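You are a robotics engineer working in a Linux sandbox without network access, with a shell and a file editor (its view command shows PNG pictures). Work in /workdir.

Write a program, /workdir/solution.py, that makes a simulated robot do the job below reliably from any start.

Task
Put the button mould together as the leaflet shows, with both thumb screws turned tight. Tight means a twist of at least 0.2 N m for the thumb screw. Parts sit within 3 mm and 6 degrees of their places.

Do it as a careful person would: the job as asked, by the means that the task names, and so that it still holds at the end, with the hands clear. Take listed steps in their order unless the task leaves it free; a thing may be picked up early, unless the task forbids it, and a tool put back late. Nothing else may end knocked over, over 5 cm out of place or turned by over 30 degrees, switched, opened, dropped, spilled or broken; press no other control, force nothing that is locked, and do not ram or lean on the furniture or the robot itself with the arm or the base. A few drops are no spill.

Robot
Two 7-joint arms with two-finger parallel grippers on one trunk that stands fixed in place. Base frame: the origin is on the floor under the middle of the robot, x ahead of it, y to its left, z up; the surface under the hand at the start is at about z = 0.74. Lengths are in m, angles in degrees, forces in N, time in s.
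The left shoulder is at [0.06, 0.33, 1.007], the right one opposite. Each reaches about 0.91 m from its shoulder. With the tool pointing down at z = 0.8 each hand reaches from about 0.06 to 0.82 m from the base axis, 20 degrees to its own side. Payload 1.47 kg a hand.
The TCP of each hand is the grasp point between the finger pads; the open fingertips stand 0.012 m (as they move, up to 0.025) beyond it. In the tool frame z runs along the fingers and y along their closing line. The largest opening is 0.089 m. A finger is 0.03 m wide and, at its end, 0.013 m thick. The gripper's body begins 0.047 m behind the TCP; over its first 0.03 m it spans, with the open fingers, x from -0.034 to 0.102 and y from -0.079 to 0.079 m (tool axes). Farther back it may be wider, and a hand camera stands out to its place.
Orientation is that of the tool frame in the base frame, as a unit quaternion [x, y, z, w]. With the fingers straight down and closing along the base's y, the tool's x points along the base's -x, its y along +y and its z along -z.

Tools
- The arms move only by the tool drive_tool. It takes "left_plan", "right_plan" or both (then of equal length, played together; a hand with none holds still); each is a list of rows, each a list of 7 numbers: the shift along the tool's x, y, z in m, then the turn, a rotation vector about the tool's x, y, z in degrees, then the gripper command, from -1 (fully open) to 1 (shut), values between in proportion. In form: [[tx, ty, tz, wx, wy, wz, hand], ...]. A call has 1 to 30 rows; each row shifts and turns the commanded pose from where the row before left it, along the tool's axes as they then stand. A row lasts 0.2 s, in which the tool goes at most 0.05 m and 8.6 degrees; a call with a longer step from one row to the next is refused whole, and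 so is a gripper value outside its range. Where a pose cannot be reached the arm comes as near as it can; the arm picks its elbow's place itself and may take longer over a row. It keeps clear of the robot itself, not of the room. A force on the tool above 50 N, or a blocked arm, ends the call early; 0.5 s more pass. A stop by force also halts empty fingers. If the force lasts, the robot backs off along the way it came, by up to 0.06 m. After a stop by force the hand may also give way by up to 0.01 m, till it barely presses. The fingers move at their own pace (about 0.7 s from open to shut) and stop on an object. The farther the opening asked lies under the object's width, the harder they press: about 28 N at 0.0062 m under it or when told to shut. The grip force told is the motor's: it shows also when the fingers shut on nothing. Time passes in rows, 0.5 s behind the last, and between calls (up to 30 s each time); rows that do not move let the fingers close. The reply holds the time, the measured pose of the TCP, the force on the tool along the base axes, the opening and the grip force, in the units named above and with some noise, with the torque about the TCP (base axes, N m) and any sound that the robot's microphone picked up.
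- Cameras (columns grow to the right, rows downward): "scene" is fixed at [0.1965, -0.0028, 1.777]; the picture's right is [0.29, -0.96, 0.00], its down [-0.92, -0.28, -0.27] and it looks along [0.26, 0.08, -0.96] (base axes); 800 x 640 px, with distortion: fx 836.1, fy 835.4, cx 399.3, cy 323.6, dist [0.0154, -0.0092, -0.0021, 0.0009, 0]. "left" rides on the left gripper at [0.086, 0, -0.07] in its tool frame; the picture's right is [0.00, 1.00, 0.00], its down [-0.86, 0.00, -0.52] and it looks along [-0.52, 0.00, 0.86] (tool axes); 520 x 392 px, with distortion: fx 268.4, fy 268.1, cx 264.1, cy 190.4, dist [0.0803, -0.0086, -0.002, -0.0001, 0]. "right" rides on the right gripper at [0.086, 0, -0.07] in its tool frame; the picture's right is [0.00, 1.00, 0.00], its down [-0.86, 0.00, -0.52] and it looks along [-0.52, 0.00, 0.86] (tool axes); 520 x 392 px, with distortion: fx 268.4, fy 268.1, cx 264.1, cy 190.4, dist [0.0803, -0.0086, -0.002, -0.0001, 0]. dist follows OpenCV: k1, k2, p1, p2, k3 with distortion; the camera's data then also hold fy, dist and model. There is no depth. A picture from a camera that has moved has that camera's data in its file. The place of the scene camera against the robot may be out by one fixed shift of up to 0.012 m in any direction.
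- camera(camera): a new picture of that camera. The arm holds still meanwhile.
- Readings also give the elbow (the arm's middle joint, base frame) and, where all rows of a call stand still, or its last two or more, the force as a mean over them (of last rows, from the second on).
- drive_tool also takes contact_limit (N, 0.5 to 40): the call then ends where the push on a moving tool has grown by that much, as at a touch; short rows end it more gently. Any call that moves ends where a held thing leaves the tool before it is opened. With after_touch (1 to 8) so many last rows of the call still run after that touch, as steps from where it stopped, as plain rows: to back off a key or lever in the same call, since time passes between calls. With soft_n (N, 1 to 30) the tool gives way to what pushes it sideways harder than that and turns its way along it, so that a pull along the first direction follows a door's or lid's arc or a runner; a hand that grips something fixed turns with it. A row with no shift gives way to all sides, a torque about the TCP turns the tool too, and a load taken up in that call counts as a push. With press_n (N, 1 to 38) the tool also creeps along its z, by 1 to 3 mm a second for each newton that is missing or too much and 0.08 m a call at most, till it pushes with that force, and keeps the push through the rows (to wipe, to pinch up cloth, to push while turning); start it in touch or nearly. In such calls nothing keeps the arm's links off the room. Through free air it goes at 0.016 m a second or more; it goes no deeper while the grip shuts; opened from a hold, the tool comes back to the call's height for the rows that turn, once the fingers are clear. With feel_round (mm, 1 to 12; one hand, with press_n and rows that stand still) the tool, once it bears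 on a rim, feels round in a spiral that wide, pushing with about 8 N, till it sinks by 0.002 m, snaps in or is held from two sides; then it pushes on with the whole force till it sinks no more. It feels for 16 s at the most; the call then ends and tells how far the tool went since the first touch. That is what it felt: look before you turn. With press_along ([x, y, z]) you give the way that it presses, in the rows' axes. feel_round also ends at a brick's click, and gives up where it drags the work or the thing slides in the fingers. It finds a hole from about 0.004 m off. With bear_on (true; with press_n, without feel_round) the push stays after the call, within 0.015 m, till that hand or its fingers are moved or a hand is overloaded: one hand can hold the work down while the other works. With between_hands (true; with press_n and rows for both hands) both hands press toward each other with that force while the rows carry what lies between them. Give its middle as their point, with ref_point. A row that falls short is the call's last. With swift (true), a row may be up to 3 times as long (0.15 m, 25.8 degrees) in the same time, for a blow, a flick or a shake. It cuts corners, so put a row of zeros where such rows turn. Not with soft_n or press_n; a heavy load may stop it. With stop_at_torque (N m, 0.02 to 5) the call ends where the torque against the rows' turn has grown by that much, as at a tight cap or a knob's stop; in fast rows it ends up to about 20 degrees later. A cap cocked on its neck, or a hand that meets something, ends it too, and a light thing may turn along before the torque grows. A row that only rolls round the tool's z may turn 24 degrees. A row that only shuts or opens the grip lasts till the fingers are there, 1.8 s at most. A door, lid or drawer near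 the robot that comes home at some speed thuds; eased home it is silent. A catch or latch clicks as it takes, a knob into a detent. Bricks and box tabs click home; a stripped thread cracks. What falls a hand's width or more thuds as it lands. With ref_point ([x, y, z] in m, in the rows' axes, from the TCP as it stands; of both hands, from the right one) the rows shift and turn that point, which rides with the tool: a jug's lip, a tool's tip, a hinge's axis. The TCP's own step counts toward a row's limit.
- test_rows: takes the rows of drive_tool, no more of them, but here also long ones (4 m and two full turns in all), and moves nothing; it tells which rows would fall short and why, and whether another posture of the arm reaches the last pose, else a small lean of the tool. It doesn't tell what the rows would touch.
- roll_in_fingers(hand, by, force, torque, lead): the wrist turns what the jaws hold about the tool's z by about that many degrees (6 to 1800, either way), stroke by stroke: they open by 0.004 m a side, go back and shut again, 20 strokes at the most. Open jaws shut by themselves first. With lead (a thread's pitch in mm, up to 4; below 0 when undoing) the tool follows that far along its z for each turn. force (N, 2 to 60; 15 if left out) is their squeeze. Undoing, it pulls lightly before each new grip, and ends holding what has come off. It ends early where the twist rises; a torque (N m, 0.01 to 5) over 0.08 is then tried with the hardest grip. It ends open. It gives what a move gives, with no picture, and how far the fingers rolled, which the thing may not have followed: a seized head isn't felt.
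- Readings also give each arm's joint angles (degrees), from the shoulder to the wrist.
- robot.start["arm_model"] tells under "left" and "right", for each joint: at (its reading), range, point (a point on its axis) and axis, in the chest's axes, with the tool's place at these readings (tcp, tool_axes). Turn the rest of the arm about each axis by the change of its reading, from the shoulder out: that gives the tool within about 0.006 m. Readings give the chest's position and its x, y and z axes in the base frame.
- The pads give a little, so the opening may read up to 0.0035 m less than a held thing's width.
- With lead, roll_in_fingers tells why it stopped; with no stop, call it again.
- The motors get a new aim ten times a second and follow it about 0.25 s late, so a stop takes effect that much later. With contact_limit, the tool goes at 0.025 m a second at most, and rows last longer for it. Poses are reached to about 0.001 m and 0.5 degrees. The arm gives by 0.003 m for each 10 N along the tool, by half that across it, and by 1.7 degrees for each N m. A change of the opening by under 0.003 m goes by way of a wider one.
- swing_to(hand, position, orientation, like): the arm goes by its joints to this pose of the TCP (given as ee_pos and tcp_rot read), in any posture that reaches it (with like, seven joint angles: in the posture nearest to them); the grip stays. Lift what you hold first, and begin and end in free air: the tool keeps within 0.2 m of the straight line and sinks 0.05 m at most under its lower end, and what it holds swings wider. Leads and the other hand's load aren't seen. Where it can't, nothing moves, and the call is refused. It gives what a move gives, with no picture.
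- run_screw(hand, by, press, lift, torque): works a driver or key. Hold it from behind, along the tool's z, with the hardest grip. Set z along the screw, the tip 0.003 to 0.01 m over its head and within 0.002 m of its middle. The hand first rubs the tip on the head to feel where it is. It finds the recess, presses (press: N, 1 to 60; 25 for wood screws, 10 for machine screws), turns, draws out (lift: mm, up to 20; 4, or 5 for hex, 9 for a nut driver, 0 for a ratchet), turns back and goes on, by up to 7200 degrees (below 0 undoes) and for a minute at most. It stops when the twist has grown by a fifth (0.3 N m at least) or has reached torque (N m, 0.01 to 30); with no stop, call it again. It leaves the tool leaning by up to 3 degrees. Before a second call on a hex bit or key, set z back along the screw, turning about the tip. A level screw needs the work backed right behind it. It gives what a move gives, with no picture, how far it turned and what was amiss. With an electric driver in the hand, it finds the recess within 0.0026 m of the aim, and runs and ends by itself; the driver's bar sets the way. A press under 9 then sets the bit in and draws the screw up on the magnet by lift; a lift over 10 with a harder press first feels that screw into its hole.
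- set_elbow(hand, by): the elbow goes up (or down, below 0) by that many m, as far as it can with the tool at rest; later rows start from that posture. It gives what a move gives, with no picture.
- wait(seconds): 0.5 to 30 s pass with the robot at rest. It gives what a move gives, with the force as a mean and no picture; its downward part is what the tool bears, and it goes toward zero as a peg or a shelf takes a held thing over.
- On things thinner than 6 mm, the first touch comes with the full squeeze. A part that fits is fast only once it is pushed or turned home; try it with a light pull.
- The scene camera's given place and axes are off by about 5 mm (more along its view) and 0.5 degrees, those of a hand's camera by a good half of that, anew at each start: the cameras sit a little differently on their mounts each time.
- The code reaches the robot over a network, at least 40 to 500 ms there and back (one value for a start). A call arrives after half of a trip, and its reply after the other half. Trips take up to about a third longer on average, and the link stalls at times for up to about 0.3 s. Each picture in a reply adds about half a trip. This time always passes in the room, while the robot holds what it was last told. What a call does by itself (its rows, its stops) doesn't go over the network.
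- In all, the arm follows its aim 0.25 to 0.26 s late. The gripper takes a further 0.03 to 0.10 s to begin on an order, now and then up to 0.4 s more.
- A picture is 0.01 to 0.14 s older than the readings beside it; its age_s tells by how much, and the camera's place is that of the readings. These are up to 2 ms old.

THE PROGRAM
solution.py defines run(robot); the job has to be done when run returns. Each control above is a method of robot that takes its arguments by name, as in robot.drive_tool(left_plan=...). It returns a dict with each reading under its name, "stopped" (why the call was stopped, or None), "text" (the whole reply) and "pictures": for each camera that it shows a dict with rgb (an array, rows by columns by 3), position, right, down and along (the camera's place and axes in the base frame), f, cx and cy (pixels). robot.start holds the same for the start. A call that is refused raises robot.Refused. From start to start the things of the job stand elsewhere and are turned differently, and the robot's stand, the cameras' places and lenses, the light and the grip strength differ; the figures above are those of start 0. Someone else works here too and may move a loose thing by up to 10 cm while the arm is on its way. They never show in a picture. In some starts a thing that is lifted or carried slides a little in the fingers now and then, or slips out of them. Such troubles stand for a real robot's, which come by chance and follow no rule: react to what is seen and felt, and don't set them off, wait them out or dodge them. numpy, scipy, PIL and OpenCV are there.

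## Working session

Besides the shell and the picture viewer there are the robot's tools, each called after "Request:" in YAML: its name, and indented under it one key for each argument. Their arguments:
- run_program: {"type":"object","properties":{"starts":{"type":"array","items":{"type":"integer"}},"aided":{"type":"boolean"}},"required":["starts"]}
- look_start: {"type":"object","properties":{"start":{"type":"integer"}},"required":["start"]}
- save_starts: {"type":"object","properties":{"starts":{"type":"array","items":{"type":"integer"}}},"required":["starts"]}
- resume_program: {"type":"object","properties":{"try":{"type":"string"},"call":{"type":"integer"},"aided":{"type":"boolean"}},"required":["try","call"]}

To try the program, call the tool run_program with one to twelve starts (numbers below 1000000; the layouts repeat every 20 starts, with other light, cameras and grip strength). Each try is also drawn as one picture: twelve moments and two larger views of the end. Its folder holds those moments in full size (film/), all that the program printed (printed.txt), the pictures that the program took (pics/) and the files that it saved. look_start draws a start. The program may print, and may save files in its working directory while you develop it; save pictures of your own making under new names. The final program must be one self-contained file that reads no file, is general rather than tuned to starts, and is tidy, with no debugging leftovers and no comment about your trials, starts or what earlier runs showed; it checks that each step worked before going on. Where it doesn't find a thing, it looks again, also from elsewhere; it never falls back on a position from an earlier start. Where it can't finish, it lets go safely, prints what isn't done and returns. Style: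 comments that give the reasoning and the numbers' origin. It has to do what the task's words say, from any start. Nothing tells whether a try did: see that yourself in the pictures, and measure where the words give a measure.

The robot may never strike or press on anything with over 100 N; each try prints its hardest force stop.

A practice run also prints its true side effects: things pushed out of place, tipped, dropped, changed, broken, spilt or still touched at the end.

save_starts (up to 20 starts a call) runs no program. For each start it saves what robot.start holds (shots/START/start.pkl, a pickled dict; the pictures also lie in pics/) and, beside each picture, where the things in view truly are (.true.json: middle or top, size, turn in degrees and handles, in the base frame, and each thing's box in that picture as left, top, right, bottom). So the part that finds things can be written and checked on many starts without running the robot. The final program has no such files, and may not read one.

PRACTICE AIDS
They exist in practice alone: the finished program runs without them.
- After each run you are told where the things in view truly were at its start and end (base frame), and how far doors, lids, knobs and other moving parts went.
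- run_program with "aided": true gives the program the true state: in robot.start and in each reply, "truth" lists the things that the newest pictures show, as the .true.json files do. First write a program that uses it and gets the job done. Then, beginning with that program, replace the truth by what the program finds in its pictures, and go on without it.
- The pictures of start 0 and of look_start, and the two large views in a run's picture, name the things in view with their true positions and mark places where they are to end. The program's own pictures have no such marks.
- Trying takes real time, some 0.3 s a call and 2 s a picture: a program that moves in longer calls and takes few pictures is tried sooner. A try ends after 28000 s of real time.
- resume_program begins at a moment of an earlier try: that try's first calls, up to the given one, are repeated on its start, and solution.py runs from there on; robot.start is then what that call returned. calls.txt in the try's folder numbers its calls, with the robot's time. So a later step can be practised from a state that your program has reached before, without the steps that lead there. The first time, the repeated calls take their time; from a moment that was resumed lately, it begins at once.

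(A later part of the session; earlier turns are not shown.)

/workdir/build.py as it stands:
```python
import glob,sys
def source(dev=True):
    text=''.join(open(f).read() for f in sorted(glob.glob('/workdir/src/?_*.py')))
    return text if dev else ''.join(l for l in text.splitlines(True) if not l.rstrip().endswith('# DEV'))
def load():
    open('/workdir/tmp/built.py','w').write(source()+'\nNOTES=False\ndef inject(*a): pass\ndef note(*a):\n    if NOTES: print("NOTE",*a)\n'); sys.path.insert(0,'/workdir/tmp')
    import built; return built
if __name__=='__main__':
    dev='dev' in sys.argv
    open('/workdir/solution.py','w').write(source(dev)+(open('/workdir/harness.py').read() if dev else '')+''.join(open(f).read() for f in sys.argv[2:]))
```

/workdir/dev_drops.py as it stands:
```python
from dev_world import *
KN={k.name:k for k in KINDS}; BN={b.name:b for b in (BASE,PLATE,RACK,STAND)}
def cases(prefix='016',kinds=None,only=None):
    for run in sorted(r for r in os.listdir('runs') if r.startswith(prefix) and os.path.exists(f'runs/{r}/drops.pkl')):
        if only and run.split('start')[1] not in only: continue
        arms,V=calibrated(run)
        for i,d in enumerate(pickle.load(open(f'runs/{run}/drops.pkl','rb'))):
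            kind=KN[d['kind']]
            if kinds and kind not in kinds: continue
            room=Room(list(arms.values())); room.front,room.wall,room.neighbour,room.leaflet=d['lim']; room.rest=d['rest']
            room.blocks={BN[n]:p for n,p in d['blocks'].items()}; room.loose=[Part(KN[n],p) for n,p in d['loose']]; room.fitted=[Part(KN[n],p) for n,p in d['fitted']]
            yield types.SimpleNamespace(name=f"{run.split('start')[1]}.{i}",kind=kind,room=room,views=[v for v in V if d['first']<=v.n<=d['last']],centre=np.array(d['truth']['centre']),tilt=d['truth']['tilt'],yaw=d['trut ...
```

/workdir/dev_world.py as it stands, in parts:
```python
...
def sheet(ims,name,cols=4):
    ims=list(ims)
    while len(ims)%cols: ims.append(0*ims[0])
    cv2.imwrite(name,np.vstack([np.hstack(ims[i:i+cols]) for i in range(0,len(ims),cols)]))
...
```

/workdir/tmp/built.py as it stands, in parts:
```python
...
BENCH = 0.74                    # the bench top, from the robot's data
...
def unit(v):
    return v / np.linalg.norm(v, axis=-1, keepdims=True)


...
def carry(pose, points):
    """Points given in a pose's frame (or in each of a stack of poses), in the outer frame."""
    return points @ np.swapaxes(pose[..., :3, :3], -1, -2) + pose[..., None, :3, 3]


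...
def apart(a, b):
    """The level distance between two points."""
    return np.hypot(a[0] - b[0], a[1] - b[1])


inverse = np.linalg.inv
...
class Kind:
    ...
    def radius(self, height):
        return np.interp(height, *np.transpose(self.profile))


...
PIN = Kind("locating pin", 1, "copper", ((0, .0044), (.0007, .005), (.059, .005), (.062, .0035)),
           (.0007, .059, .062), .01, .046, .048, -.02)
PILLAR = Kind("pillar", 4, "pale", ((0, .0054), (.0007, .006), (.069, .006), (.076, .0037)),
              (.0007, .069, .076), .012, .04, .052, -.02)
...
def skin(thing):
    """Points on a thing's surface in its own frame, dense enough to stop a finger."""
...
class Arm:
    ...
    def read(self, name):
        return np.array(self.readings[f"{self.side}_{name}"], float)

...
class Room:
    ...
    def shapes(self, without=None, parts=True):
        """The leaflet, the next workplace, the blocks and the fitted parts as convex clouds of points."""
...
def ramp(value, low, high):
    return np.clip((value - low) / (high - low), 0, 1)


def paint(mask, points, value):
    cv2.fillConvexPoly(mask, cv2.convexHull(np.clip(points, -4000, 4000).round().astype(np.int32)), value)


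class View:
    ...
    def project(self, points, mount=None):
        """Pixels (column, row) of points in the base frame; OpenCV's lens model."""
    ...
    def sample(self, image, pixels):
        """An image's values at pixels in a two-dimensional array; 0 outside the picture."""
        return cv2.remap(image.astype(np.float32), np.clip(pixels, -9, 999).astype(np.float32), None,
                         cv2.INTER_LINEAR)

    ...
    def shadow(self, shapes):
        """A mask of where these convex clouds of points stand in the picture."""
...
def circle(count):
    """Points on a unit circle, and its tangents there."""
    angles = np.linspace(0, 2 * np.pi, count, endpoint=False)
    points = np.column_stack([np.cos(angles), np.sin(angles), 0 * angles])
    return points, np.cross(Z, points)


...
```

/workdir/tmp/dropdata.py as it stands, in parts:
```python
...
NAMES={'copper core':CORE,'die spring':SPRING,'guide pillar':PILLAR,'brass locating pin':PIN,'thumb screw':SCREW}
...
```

View /workdir/tmp/a.png

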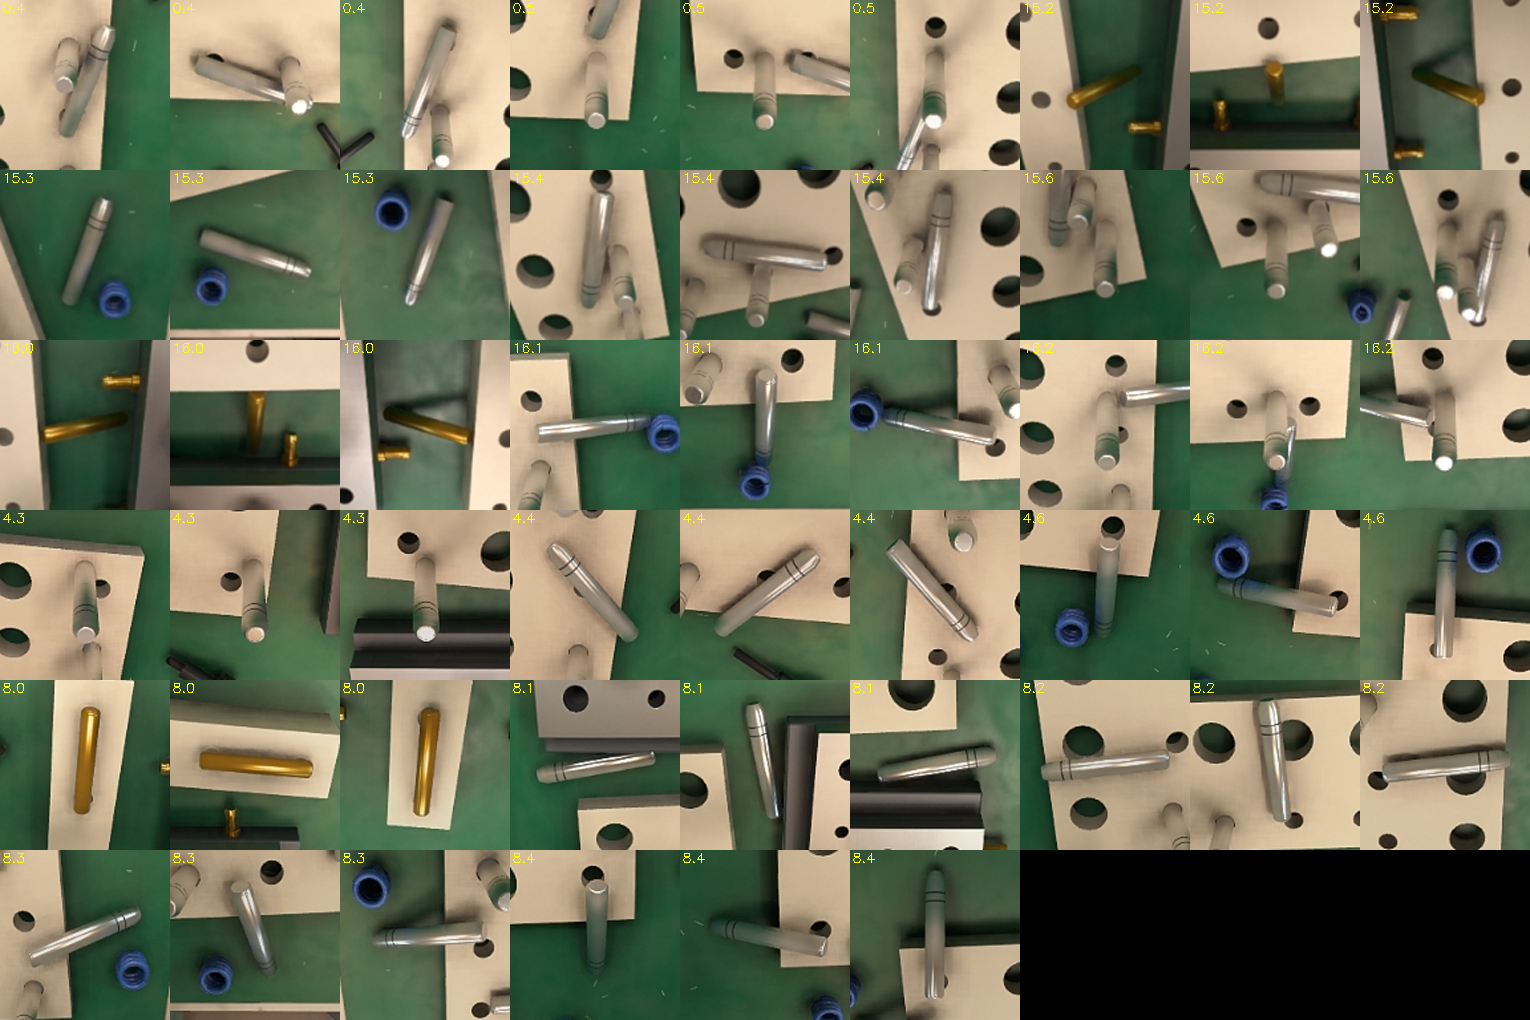

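```bash
cd /workdir; cat > tmp/stray.py <<'E'
import sys; sys.path.insert(0,'/workdir')
from dev_drops import *
import time
def evidence(view, kind):
    if kind is not PILLAR: return view.cues[kind.cue]
    around = cv2.medianBlur(view.rgb.astype(np.uint8), 45)
    return ramp(np.linalg.norm(np.log((cv2.GaussianBlur(view.rgb,(0,0),.7) + 6) / (around + 6.)), axis=2), .1, .35)

def directions(count):
    k = np.arange(count) + .5
    z, angle = k / count, np.pi * (1 + 5 ** .5) * k
    return np.column_stack([np.sqrt(1 - z * z) * np.cos(angle), np.sqrt(1 - z * z) * np.sin(angle), z])

def strays(room, views, kind, point, count=6, step=.002):
    corner = np.array([point[0] - .14, point[1] - .14, BENCH])
    grid = corner + step * np.stack(np.mgrid[:140, :140, :60], -1)
    known = [carry(part.pose, skin(part.kind)) for part in room.loose + room.fitted]
    known += [carry(pose, (x, y, 0) + (r + .001) * circle(12)[0]) for block, pose in room.blocks.items() for x, y, r in block.holes]
    total, seen = np.zeros((2, *grid.shape[:3]))
    for view in views:
        pixels = view.project(grid.reshape(140, -1, 3))
        weight = view.sample(view.clear > view.shadow(known), pixels).reshape(seen.shape)
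        total += weight * np.log(.15 + view.sample(evidence(view, kind), pixels)).reshape(seen.shape)
        seen += weight
    volume = np.exp((total + (len(views) - seen) * np.log(.35)) / len(views)) - .15
    for block, pose in room.blocks.items():
        local = carry(inverse(pose), grid.reshape(-1, 3))
        volume[((abs(local[:, :2]) < block.half).all(1) & (local[:, 2] < 0)).reshape(seen.shape)] = 0
    sharp = volume - gaussian_filter(volume, 1.2*kind.width / step/2)
    cells = np.column_stack(np.unravel_index(np.argsort(-gaussian_filter(sharp,1), axis=None)[:4000], volume.shape))
    ways = directions(300)
    padded = np.pad(sharp, 25, constant_values=-.2)
    offsets = np.round(ways[:, None] * np.linspace(-.45, .45, 15)[:, None] * kind.length / step).astype(int) + 25
    strides = np.array(padded.strides) // padded.itemsize
    scores = padded.ravel()[(cells @ strides)[:, None, None] + offsets @ strides].mean(2)
    found = []
    for _ in range(count):
        cell, way = np.unravel_index(scores.argmax(), scores.shape)
        middle = corner + step * cells[cell]
        found.append((scores[cell, way], middle, ways[way]))
        scores[np.ix_(np.linalg.norm(cells - cells[cell], axis=1) * step < .02, abs(ways @ ways[way]) > .9)] = -9
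    return found
from scipy.ndimage import gaussian_filter
def prepared(c):
    T=[o for v in c.views for o in v.truth or [] if NAMES.get(o['name']) is c.kind]
    return np.unique(np.array([o['centre'] for o in T]),axis=0)
if __name__=='__main__':
  for c in cases(kinds=(PILLAR,PIN),only=sys.argv[1:]):
    if apart(c.centre,c.origin[:3,3])<.005 or len(c.views)<4: continue
    c.room.loose=[p for p in c.room.loose if p.stands or p.kind is not c.kind]
    T=prepared(c); t=time.time(); F=strays(c.room,c.views[1:],c.kind,c.centre)
    print(c.name,c.kind.name[-3:],c.tilt,f'{time.time()-t:.1f}s',' '.join(f"{s:.2f}/{np.linalg.norm(T-m,axis=1).min()*1000:.0f}{'*' if np.linalg.norm(m-c.centre)<.02 else ''}/{np.degrees(np.arccos(w[2])):.0f}" for s,m,w in F),flush=True)
E
python3 tmp/stray.py 0 3 4 5 7 8 > tmp/o0.txt 2>&1 & python3 tmp/stray.py 10 13 15 16 18 > tmp/o1.txt 2>&1; wait; cat tmp/o0.txt tmp/o1.txt
```

```text
Traceback (most recent call last):
  File "/workdir/tmp/stray.py", line 2, in <module>
    from dev_drops import *
  File "/workdir/dev_drops.py", line 1, in <module>
    from dev_world import *
  File "/workdir/dev_world.py", line 22, in <module>
    NAMES={'copper core':CORE,'die spring':SPRING,'guide pillar':PILLAR,'brass locating pin':PIN,'thumb screw':SCREW}
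                         ^^^^
NameError: name 'CORE' is not defined
10.1 lar 90 3.2s 0.65/51/85 0.64/83/83 0.62/68/74 0.60/44/56 0.60/70/86 0.56/41/55
10.3 lar 65 2.4s 0.66/138/88 0.65/131/88 0.65/129/88 0.64/128/88 0.64/133/88 0.61/130/31
10.4 lar 90 1.6s 0.72/95/40 0.65/75/87 0.63/9*/88 0.62/88/79 0.62/66/90 0.61/67/90
13.1 lar 90 2.0s 0.64/58/85 0.62/83/41 0.60/55/88 0.58/82/61 0.57/102/88 0.57/57/88
13.2 lar 90 2.1s 0.68/7/82 0.64/23/89 0.62/98/81 0.61/83/29 0.59/105/88 0.57/82/88
13.3 lar 0 2.1s 0.66/75/37 0.65/61/85 0.63/72/26 0.62/52/88 0.62/22/89 0.61/82/81
15.2 pin 139 1.8s 0.64/2*/31 0.48/19*/42 0.38/22/42 0.38/19*/18 0.36/2*/59 0.33/45/46
15.3 lar 90 2.1s 0.63/89/88 0.62/113/20 0.61/120/32 0.61/76/88 0.61/114/24 0.60/85/20
15.4 lar 90 2.1s 0.66/17*/88 0.61/109/88 0.61/108/88 0.57/100/89 0.57/70/89 0.57/47/86
15.6 lar 0 2.1s 0.65/78/26 0.64/112/88 0.62/85/88 0.62/66/26 0.61/117/88 0.60/75/86
16.0 pin 124 1.9s 0.64/7*/51 0.47/15*/71 0.45/15*/36 0.42/6*/77 0.42/25/46 0.35/27/75
16.1 lar 113 2.1s 0.67/74/88 0.64/93/88 0.64/75/88 0.63/83/81 0.62/82/88 0.58/100/25
16.2 lar 0 2.2s 0.67/93/88 0.65/95/85 0.61/97/88 0.56/89/88 0.56/74/88 0.56/103/41
18.2 lar 90 2.2s 0.67/122/41 0.66/52/85 0.64/120/61 0.63/134/52 0.63/57/85 0.62/64/88
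18.4 lar 0 2.2s 0.65/53/85 0.65/111/37 0.65/73/88 0.63/131/88 0.63/135/88 0.63/132/88
```

```bash
cd /workdir; sed -i "s|    open('/workdir/tmp/built.py','w').write(\(.*\)); sys.path.insert(0,'/workdir/tmp')|    import os\n    open(f'/workdir/tmp/built{os.getpid()}','w').write(\1); os.replace(f'/workdir/tmp/built{os.getpid()}','/workdir/tmp/built.py'); sys.path.insert(0,'/workdir/tmp')|" build.py; cat > tmp/t41.py <<'E'
import sys; sys.path.insert(0,'/workdir/tmp')
from stray import *
def strange(view, room):
    logs = np.log(cv2.GaussianBlur(view.rgb, (0, 0), .7) + 6)
    tone = np.dstack([logs[..., 0] - logs[..., 1], logs[..., 2] - logs[..., 1], logs[..., 1]])
    (x0,y0),(x1,y1)=room.window
    ground = np.zeros_like(view.clear)
    return tone
ims=[]
for c in cases(kinds=(PILLAR,),only=('8','15')):
    if c.name not in('8.4','15.6','8.1'): continue
    for v in c.views[1:4]:
        t=strange(v,c.room)
        ims.append(np.clip(np.dstack([(t[...,0]+1)*200]*3),0,255).astype(np.uint8))
sheet(ims,'tmp/a.png',3)
E
python3 tmp/t41.py
```

```text
(no output)
```

View /workdir/tmp/a.png

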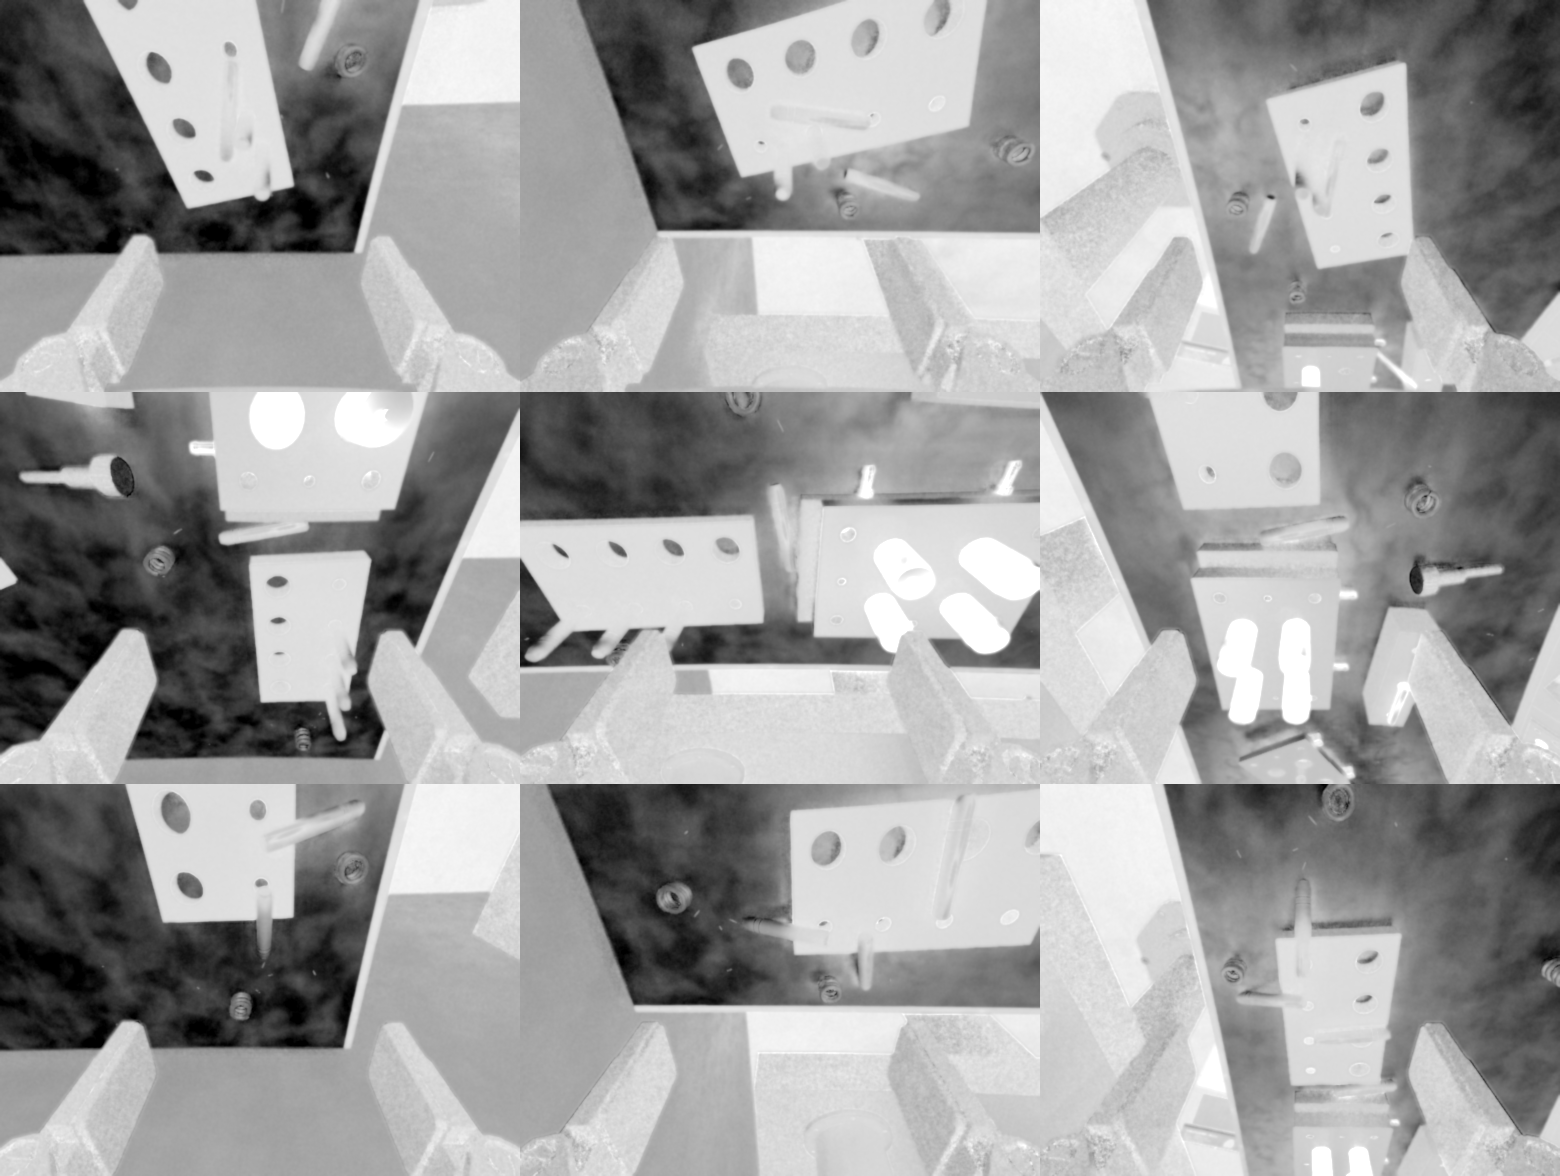

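```bash
cd /workdir; python3 - <<'E'
s=open('tmp/stray.py').read()
a=s.index('def evidence'); b=s.index('def directions')
s=s[:a]+'''def evidence(room, view, kind):
    """Where a view shows something that may be this kind of part, and where it can tell."""
    parts = view.shadow([carry(part.pose, skin(part.kind)) for part in room.loose + room.fitted])
    if kind is not PILLAR:
        return view.cues[kind.cue], view.clear > cv2.dilate(parts, np.ones((5, 5)))
    logs = np.log(cv2.GaussianBlur(view.rgb, (0, 0), .7) + 6)
    (x0, y0), (x1, y1) = room.window
    ground = np.zeros_like(view.clear)
    place = view.place()
    ticks = np.array([*product(np.linspace(x0 + .015, x1, 30), np.linspace(y0, y1, 30), [BENCH])])
    ahead = carry(inverse(place), ticks)
    paint(ground, view.project(ticks[ahead[:, 2] > .03]), 1)
    surfaces = [(ground > view.shadow([*room.shapes(parts=False), *([room.rest] if len(room.rest) else [])]), logs[..., 0] - logs[..., 1])]
    for block, pose in room.blocks.items():
        face = view.shadow([carry(pose, np.array([*product((-1, 1), (-1, 1), [0])]) * (*block.half, 0))])
        holes = view.shadow([carry(pose, (x, y, 0) + r * circle(12)[0]) for x, y, r in block.holes])
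        surfaces.append((face > holes, logs[..., 0]))
    values, known = np.zeros((2, *ground.shape))
    for area, tone in surfaces:
        area = cv2.erode((area & (view.clear > parts)).astype(np.uint8), np.ones((5, 5))) > 0
        if area.any():
            level = np.where(area, 100 * (tone - np.median(tone[area])), 0).clip(-127, 127) + 128
            values[area] = ramp(abs(level - cv2.medianBlur(level.astype(np.uint8), 51)), 6, 20)[area]
            known[area] = 1
    return values, known

'''+s[b:]
a=s.index('    known = [carry(part.pose'); b=s.index('    total, seen')
s=s[:a]+s[b:]
s=s.replace('''        weight = view.sample(view.clear > view.shadow(known), pixels).reshape(seen.shape)
        total += weight * np.log(.15 + view.sample(evidence(view, kind), pixels)).reshape(seen.shape)''','''        values, known = evidence(room, view, kind)
        weight = view.sample(known, pixels).reshape(seen.shape)
        total += weight * np.log(.15 + view.sample(values, pixels)).reshape(seen.shape)''')
open('tmp/stray.py','w').write(s)
E
cat > tmp/t41.py <<'E'
import sys; sys.path.insert(0,'/workdir/tmp')
from stray import *
ims=[]
for c in cases(kinds=(PILLAR,),only=('8','15','4')):
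    if c.name not in('8.4','15.6','4.3'): continue
    c.room.loose=[p for p in c.room.loose if p.stands or p.kind is not c.kind]
    for v in c.views[1:4]:
        e,k=evidence(c.room,v,PILLAR)
        ims.append(np.dstack([np.where(k>0,e*255,90),e*255*k,e*255*k]).astype(np.uint8))
sheet(ims,'tmp/a.png',3); cv2.imwrite('tmp/a.png',cv2.resize(cv2.imread('tmp/a.png'),None,fx=.7,fy=.7))
E
python3 tmp/t41.py; python3 tmp/stray.py 0 3 4 5 7 8 > tmp/o0.txt 2>&1 & python3 tmp/stray.py 10 13 15 16 18 > tmp/o1.txt 2>&1; wait; cat tmp/o0.txt tmp/o1.txt
```

```text
0.4 lar 90 3.8s 0.53/10*/89 0.50/34/74 0.49/29/35 0.48/31/35 0.46/30/89 0.45/39/78
0.5 lar 0 3.3s 0.58/23/87 0.53/38/88 0.49/7/87 0.49/25/10 0.48/38/86 0.45/20/69
3.1 lar 0 3.7s 0.44/17/6 0.34/42/6 0.32/19*/23 0.32/49/29 0.31/18*/23 0.30/20/21
3.4 lar 90 3.0s 0.58/12*/90 0.50/27/90 0.43/69/89 0.40/15*/61 0.39/59/89 0.36/22/86
4.3 lar 0 3.0s 0.41/14*/28 0.40/3*/9 0.38/19*/21 0.36/18*/10 0.36/33/26 0.34/26/35
4.4 lar 90 2.2s 0.64/9*/87 0.48/21/87 0.46/25/87 0.44/10*/67 0.40/24/67 0.37/31/36
4.6 lar 113 2.6s 0.46/34/42 0.42/20/88 0.40/39/84 0.39/27/23 0.39/32/9 0.39/93/84
5.1 pin 14 2.3s 0.57/7*/11 0.47/27/14 0.36/13*/3 0.32/28/18 0.32/43/22 0.31/63/46
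5.3 lar 0 2.8s 0.46/36/90 0.38/20/3 0.35/17/36 0.35/21/25 0.34/40/25 0.34/62/18
7.5 lar 0 3.6s 0.41/20/28 0.41/11*/29 0.39/33/28 0.37/12/3 0.37/38/90 0.37/17*/23
8.0 pin 90 2.3s 0.67/6*/88 0.53/8*/66 0.49/19*/84 0.46/10*/59 0.46/23/88 0.43/17*/42
8.1 lar 90 2.8s 0.43/10*/89 0.37/20*/82 0.36/62/39 0.34/22/68 0.34/44/26 0.33/50/45
8.2 lar 90 3.4s 0.73/10*/89 0.53/23/89 0.53/24/89 0.43/42/87 0.42/58/14 0.38/20/81
8.3 lar 114 2.2s 0.62/10/89 0.54/26/83 0.46/7*/79 0.43/23/71 0.42/13*/48 0.42/46/87
8.4 lar 116 2.0s 0.52/30/17 0.49/10/53 0.49/10/88 0.43/39/36 0.43/39/6 0.43/68/42
10.1 lar 90 3.8s 0.47/15*/83 0.45/65/74 0.43/32/90 0.42/66/64 0.41/61/74 0.41/10*/68
10.3 lar 65 3.3s 0.42/4*/89 0.38/9*/64 0.38/41/90 0.37/9*/31 0.36/43/12 0.35/17*/90
10.4 lar 90 3.5s 0.69/9*/88 0.59/27/88 0.52/19*/88 0.43/18/90 0.40/19*/86 0.39/13/72
13.1 lar 90 2.6s 0.67/9*/89 0.64/21/82 0.53/60/78 0.50/27/89 0.49/52/32 0.49/13*/72
13.2 lar 90 2.2s 0.71/10/89 0.69/17/89 0.56/8*/74 0.50/7*/88 0.50/28/89 0.49/29/88
13.3 lar 0 2.9s 0.77/9/89 0.69/17/89 0.56/25/89 0.49/18/17 0.46/7/85 0.45/6/88
15.2 pin 139 2.4s 0.64/2*/31 0.48/19*/42 0.38/22/42 0.38/19*/18 0.36/2*/59 0.33/45/46
15.3 lar 90 2.6s 0.50/13*/73 0.50/13*/76 0.38/17*/69 0.38/15*/76 0.37/23/7 0.36/24/52
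15.4 lar 90 3.0s 0.67/17*/88 0.64/12*/88 0.54/17/80 0.47/40/88 0.47/30/88 0.46/28/29
15.6 lar 0 3.0s 0.67/14/88 0.61/11/88 0.49/32/88 0.49/29/88 0.48/20/18 0.48/23/17
16.0 pin 124 1.8s 0.64/7*/51 0.47/15*/71 0.45/15*/36 0.42/6*/77 0.42/25/46 0.35/27/75
16.1 lar 113 2.4s 0.45/9*/71 0.41/10*/40 0.40/18*/9 0.37/6*/82 0.36/21/82 0.35/40/29
16.2 lar 0 2.6s 0.45/39/88 0.44/6/81 0.43/14/74 0.43/18*/10 0.41/27/17 0.41/8/51
18.2 lar 90 2.8s 0.65/10*/87 0.50/13*/87 0.45/7*/69 0.42/26/89 0.41/24/87 0.40/34/12
18.4 lar 0 3.6s 0.59/8/87 0.46/22/87 0.45/6*/23 0.40/25/87 0.38/17*/6 0.37/11*/52
```

View /workdir/tmp/a.png

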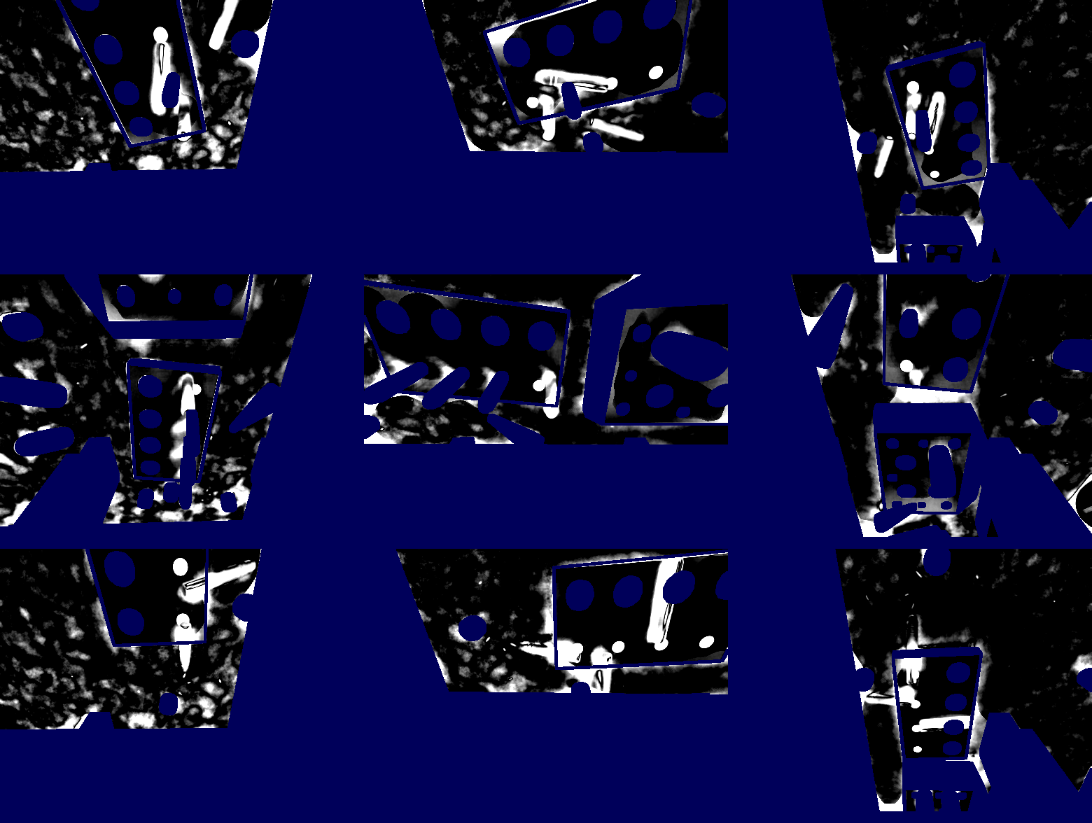

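```bash
cd /workdir; cat > tmp/stray.py <<'E'
import sys; sys.path.insert(0,'/workdir')
from dev_drops import *
import time

def unexplained(room, view):
    """Where a view shows neither a hand, a known part, a block's edges or holes, nor the bench's end."""
    (x0, y0), (x1, y1) = room.window
    mat = np.array([*product(np.linspace(x0 + .012, x1, 30), np.linspace(y0, y1, 30), [BENCH])])
    area = np.zeros_like(view.clear)
    paint(area, view.project(mat[carry(inverse(view.place()), mat)[:, 2] > .03]), 1)
    area &= 1 - cv2.dilate(view.shadow(room.shapes(parts=False)), np.ones((3,3)))
    for block, pose in room.blocks.items():
        area |= cv2.erode(view.shadow([carry(pose, np.array([*product((-1, 1), (-1, 1), [0])]) * (*block.half, 0))]), np.ones((3,3)))
    known = [carry(part.pose, skin(part.kind)) for part in room.loose + room.fitted]
    return cv2.erode(area & (view.clear > view.shadow(known)), np.ones((5, 5)))

def streaks(view):
    logs = np.log(view.rgb + 6)
    slope = (cv2.Sobel(logs, -1, 1, 0) + 1j * cv2.Sobel(logs, -1, 0, 1)) / 8
    field = (slope ** 2).mean(2) / ((abs(slope) ** 2).mean(2) + EPS ** 2)
    return field
EPS=.02

def floors(room, points):
    heights = np.full(points.shape[:-1], BENCH)
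    for block, pose in room.blocks.items():
        over = (abs((points - pose[:3, 3]) @ pose[:3, :2]) < block.half).all(-1)
        heights[over] = np.maximum(heights[over], pose[2, 3])
    return heights

def clearance(room, kind, middles, axes):
    heights = np.linspace(0, kind.length, 12)
    points = middles[:, None] + (heights - kind.length / 2)[:, None] * axes[:, None]
    return (points[..., 2] - kind.radius(heights.clip(.001)) * np.hypot(*axes.T[:2])[:, None] - floors(room, points)).min(1)

def strays(room, views, kind, point, count=5):
    fields = []
    for view in views:
        known = unexplained(room, view)
        if kind is PILLAR:
            f = streaks(view) * known
            f = cv2.GaussianBlur(f.real, (0, 0), 1.2) + 1j * cv2.GaussianBlur(f.imag, (0, 0), 1.2)
        else: f = cv2.GaussianBlur(view.cues[kind.cue] * known, (0, 0), 1)
        fields.append(np.pad(f, 1))
    shares = np.linspace(.04, .96, 10)
    radii = kind.radius(shares * kind.length)
    def scores(middles, axes):
        total = 0
        for view, field in zip(views, fields):
            ends = [middles + k * kind.length * axes for k in (-.5, .5)]
            a, b = (view.project(end) @ (1, 1j) for end in ends)
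            normal = 1j * (b - a) / (abs(b - a) + 1e-9)
            line = a[:, None] + shares * (b - a)[:, None]
            scale = view.lens["f"] / ((middles - view.place()[:3, 3]) @ view.place()[:3, 2])
            def at(offsets):
                p = line + (normal * scale)[:, None] * offsets
                return field[(p.imag + 1.5).clip(0, len(field) - 1).astype(int), (p.real + 1.5).clip(0, field.shape[1] - 1).astype(int)].mean(1)
            if kind is PILLAR:
                l, r = ((at(side * radii) / normal ** 2).real for side in (-1, 1))
                total += np.sqrt(l.clip(0) * r.clip(0))
            else:
                total += (at(.6 * radii) + at(-.6 * radii) - at(radii + .003) - at(-radii - .003)) / 2
        return total / len(views)
    rng = np.random.default_rng(0)
    n = 200000
    middles = np.append(point[:2], BENCH) + rng.uniform(-.14, .14, (n, 3)) * (1, 1, 0)
    axes = unit(rng.normal(size=(n, 3)) * np.column_stack([np.ones((n, 2)), rng.choice([0, .7, 50], n, p=[.35, .55, .1])]))
    middles[:, 2] -= clearance(room, kind, middles, axes)
    best = np.argsort(-scores(middles, axes))[:400]
    middles, axes = middles[best], axes[best]
    for spread in (.004, .003, .003, .002, .002, .001, .001, .0005):
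        noise = rng.normal(0, spread, (2, 30, *middles.shape)); noise[:, 0] = 0
        m, a = (middles + noise[0] + 2 * noise[1][..., :1] * axes).reshape(-1, 3), unit(axes + noise[1] * 20).reshape(-1, 3)
        gap = clearance(room, kind, m, a)
        s = (scores(m, a) - 10 * np.maximum(abs(gap) - .001, 0).clip(0,.02)).reshape(30, -1)
        pick = s.argmax(0) * len(middles) + np.arange(len(middles))
        middles, axes, s = m[pick], a[pick], s.max(0)
    found = []
    for _ in range(count):
        k = s.argmax()
        found.append((s[k], middles[k], axes[k]))
        s[(np.linalg.norm(middles - middles[k], axis=1) < .03) & (abs(axes @ axes[k]) > .95)] = -9
    return found
def prepared(c):
    T=[o for v in c.views for o in v.truth or [] if NAMES.get(o['name']) is c.kind]
    return np.unique(np.array([o['centre'] for o in T]),axis=0)
if __name__=='__main__':
  for c in cases(kinds=(PILLAR,PIN),only=sys.argv[1:]):
    if apart(c.centre,c.origin[:3,3])<.005 or len(c.views)<4: continue
    c.room.loose=[p for p in c.room.loose if p.stands or p.kind is not c.kind]
    T=prepared(c); t=time.time(); F=strays(c.room,c.views[1:],c.kind,c.centre)
    print(c.name,c.kind.name[-3:],c.tilt,f'{time.time()-t:.1f}s',' '.join(f"{s:.2f}/{np.linalg.norm(T-m,axis=1).min()*1000:.0f}{'*' if np.linalg.norm(m-c.centre)<.02 else ''}/{np.degrees(np.arccos(abs(w[2]))):.0f}" for s,m,w in F),flush=True)
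E
python3 tmp/stray.py 0 3 4 5 7 8 > tmp/o0.txt 2>&1 & python3 tmp/stray.py 10 13 15 16 18 > tmp/o1.txt 2>&1; wait; cat tmp/o0.txt tmp/o1.txt
```

```text
0.4 lar 90 6.1s 0.47/1*/89 0.42/13*/68 0.41/27/44 0.37/22/64 0.36/33/86
0.5 lar 0 5.3s 0.44/1/89 0.43/1*/1 0.39/26/46 0.38/31/87 0.38/25/79
3.1 lar 0 5.4s 0.41/1*/1 0.29/55/48 0.29/8*/45 0.28/16*/25 0.26/87/74
3.4 lar 90 5.0s 0.69/2*/89 0.57/9*/69 0.53/10*/73 0.48/20/51 0.43/22/55
4.3 lar 0 5.3s 0.35/1*/1 0.31/87/48 0.29/59/49 0.28/66/89 0.26/60/66
4.4 lar 90 4.9s 0.63/2*/88 0.54/19*/62 0.51/23/28 0.50/27/42 0.50/8*/68
4.6 lar 113 4.5s 0.57/2*/68 0.51/6*/87 0.50/11*/50 0.43/17*/27 0.40/32/82
5.1 pin 14 6.4s 0.36/36/33 0.25/79/8 0.25/119/34 0.24/40/21 0.22/42/20
5.3 lar 0 5.7s 0.30/2*/6 0.29/64/9 0.29/56/44 0.26/66/8 0.26/57/37
7.5 lar 0 4.5s 0.35/1*/1 0.34/54/45 0.31/70/30 0.30/46/32 0.29/42/29
8.0 pin 90 5.3s 0.99/1*/90 0.75/5*/70 0.74/6*/70 0.60/14*/50 0.60/24/32
8.1 lar 90 5.5s 0.62/4*/89 0.53/6*/71 0.51/3*/67 0.41/17*/54 0.38/23/55
8.2 lar 90 5.4s 0.69/5*/90 0.59/6*/71 0.52/8*/73 0.51/18*/53 0.43/10*/88
8.3 lar 114 5.7s 0.61/4/90 0.61/2*/64 0.56/14/73 0.50/11*/43 0.49/19/60
8.4 lar 116 5.1s 0.60/2/64 0.57/10/46 0.53/3*/62 0.50/4/90 0.46/9/76
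10.1 lar 90 5.7s 0.67/4*/87 0.57/6*/73 0.56/13*/68 0.51/22/48 0.47/21/52
10.3 lar 65 5.9s 0.56/1*/63 0.49/11*/42 0.43/3*/81 0.36/34/79 0.36/46/46
10.4 lar 90 5.3s 0.69/2*/89 0.61/12*/69 0.60/24/52 0.59/25/50 0.58/11*/70
13.1 lar 90 5.6s 0.66/1*/90 0.55/11*/66 0.52/9*/71 0.45/23/54 0.43/31/89
13.2 lar 90 4.6s 0.70/2*/90 0.62/6*/71 0.58/2/87 0.52/14/63 0.50/5*/53
13.3 lar 0 5.3s 0.61/6/82 0.58/2/87 0.53/12/62 0.52/14/64 0.49/3/78
15.2 pin 139 6.1s 0.65/6*/30 0.49/7*/12 0.49/8*/20 0.47/8*/22 0.43/9*/49
15.3 lar 90 4.8s 0.84/1*/88 0.69/9*/73 0.69/5*/70 0.59/19*/53 0.47/33/88
15.4 lar 90 5.7s 0.80/3/86 0.67/9/74 0.63/14/66 0.61/4*/84 0.55/26/42
15.6 lar 0 4.9s 0.69/4/89 0.54/18/67 0.51/17/74 0.50/8/86 0.49/36/32
16.0 pin 124 6.0s 0.60/13*/31 0.50/17*/20 0.49/18*/12 0.48/16*/21 0.47/1*/50
16.1 lar 113 5.2s 0.61/1*/67 0.48/7*/47 0.45/4*/86 0.39/30/88 0.36/28/75
16.2 lar 0 5.3s 0.48/6/72 0.39/2*/0 0.38/8/52 0.37/26/80 0.35/13/90
18.2 lar 90 5.9s 0.61/4*/89 0.50/12*/71 0.48/14*/67 0.43/26/49 0.38/30/39
18.4 lar 0 5.6s 0.59/3/89 0.46/9/73 0.46/9/68 0.42/19/50 0.41/19/54
```

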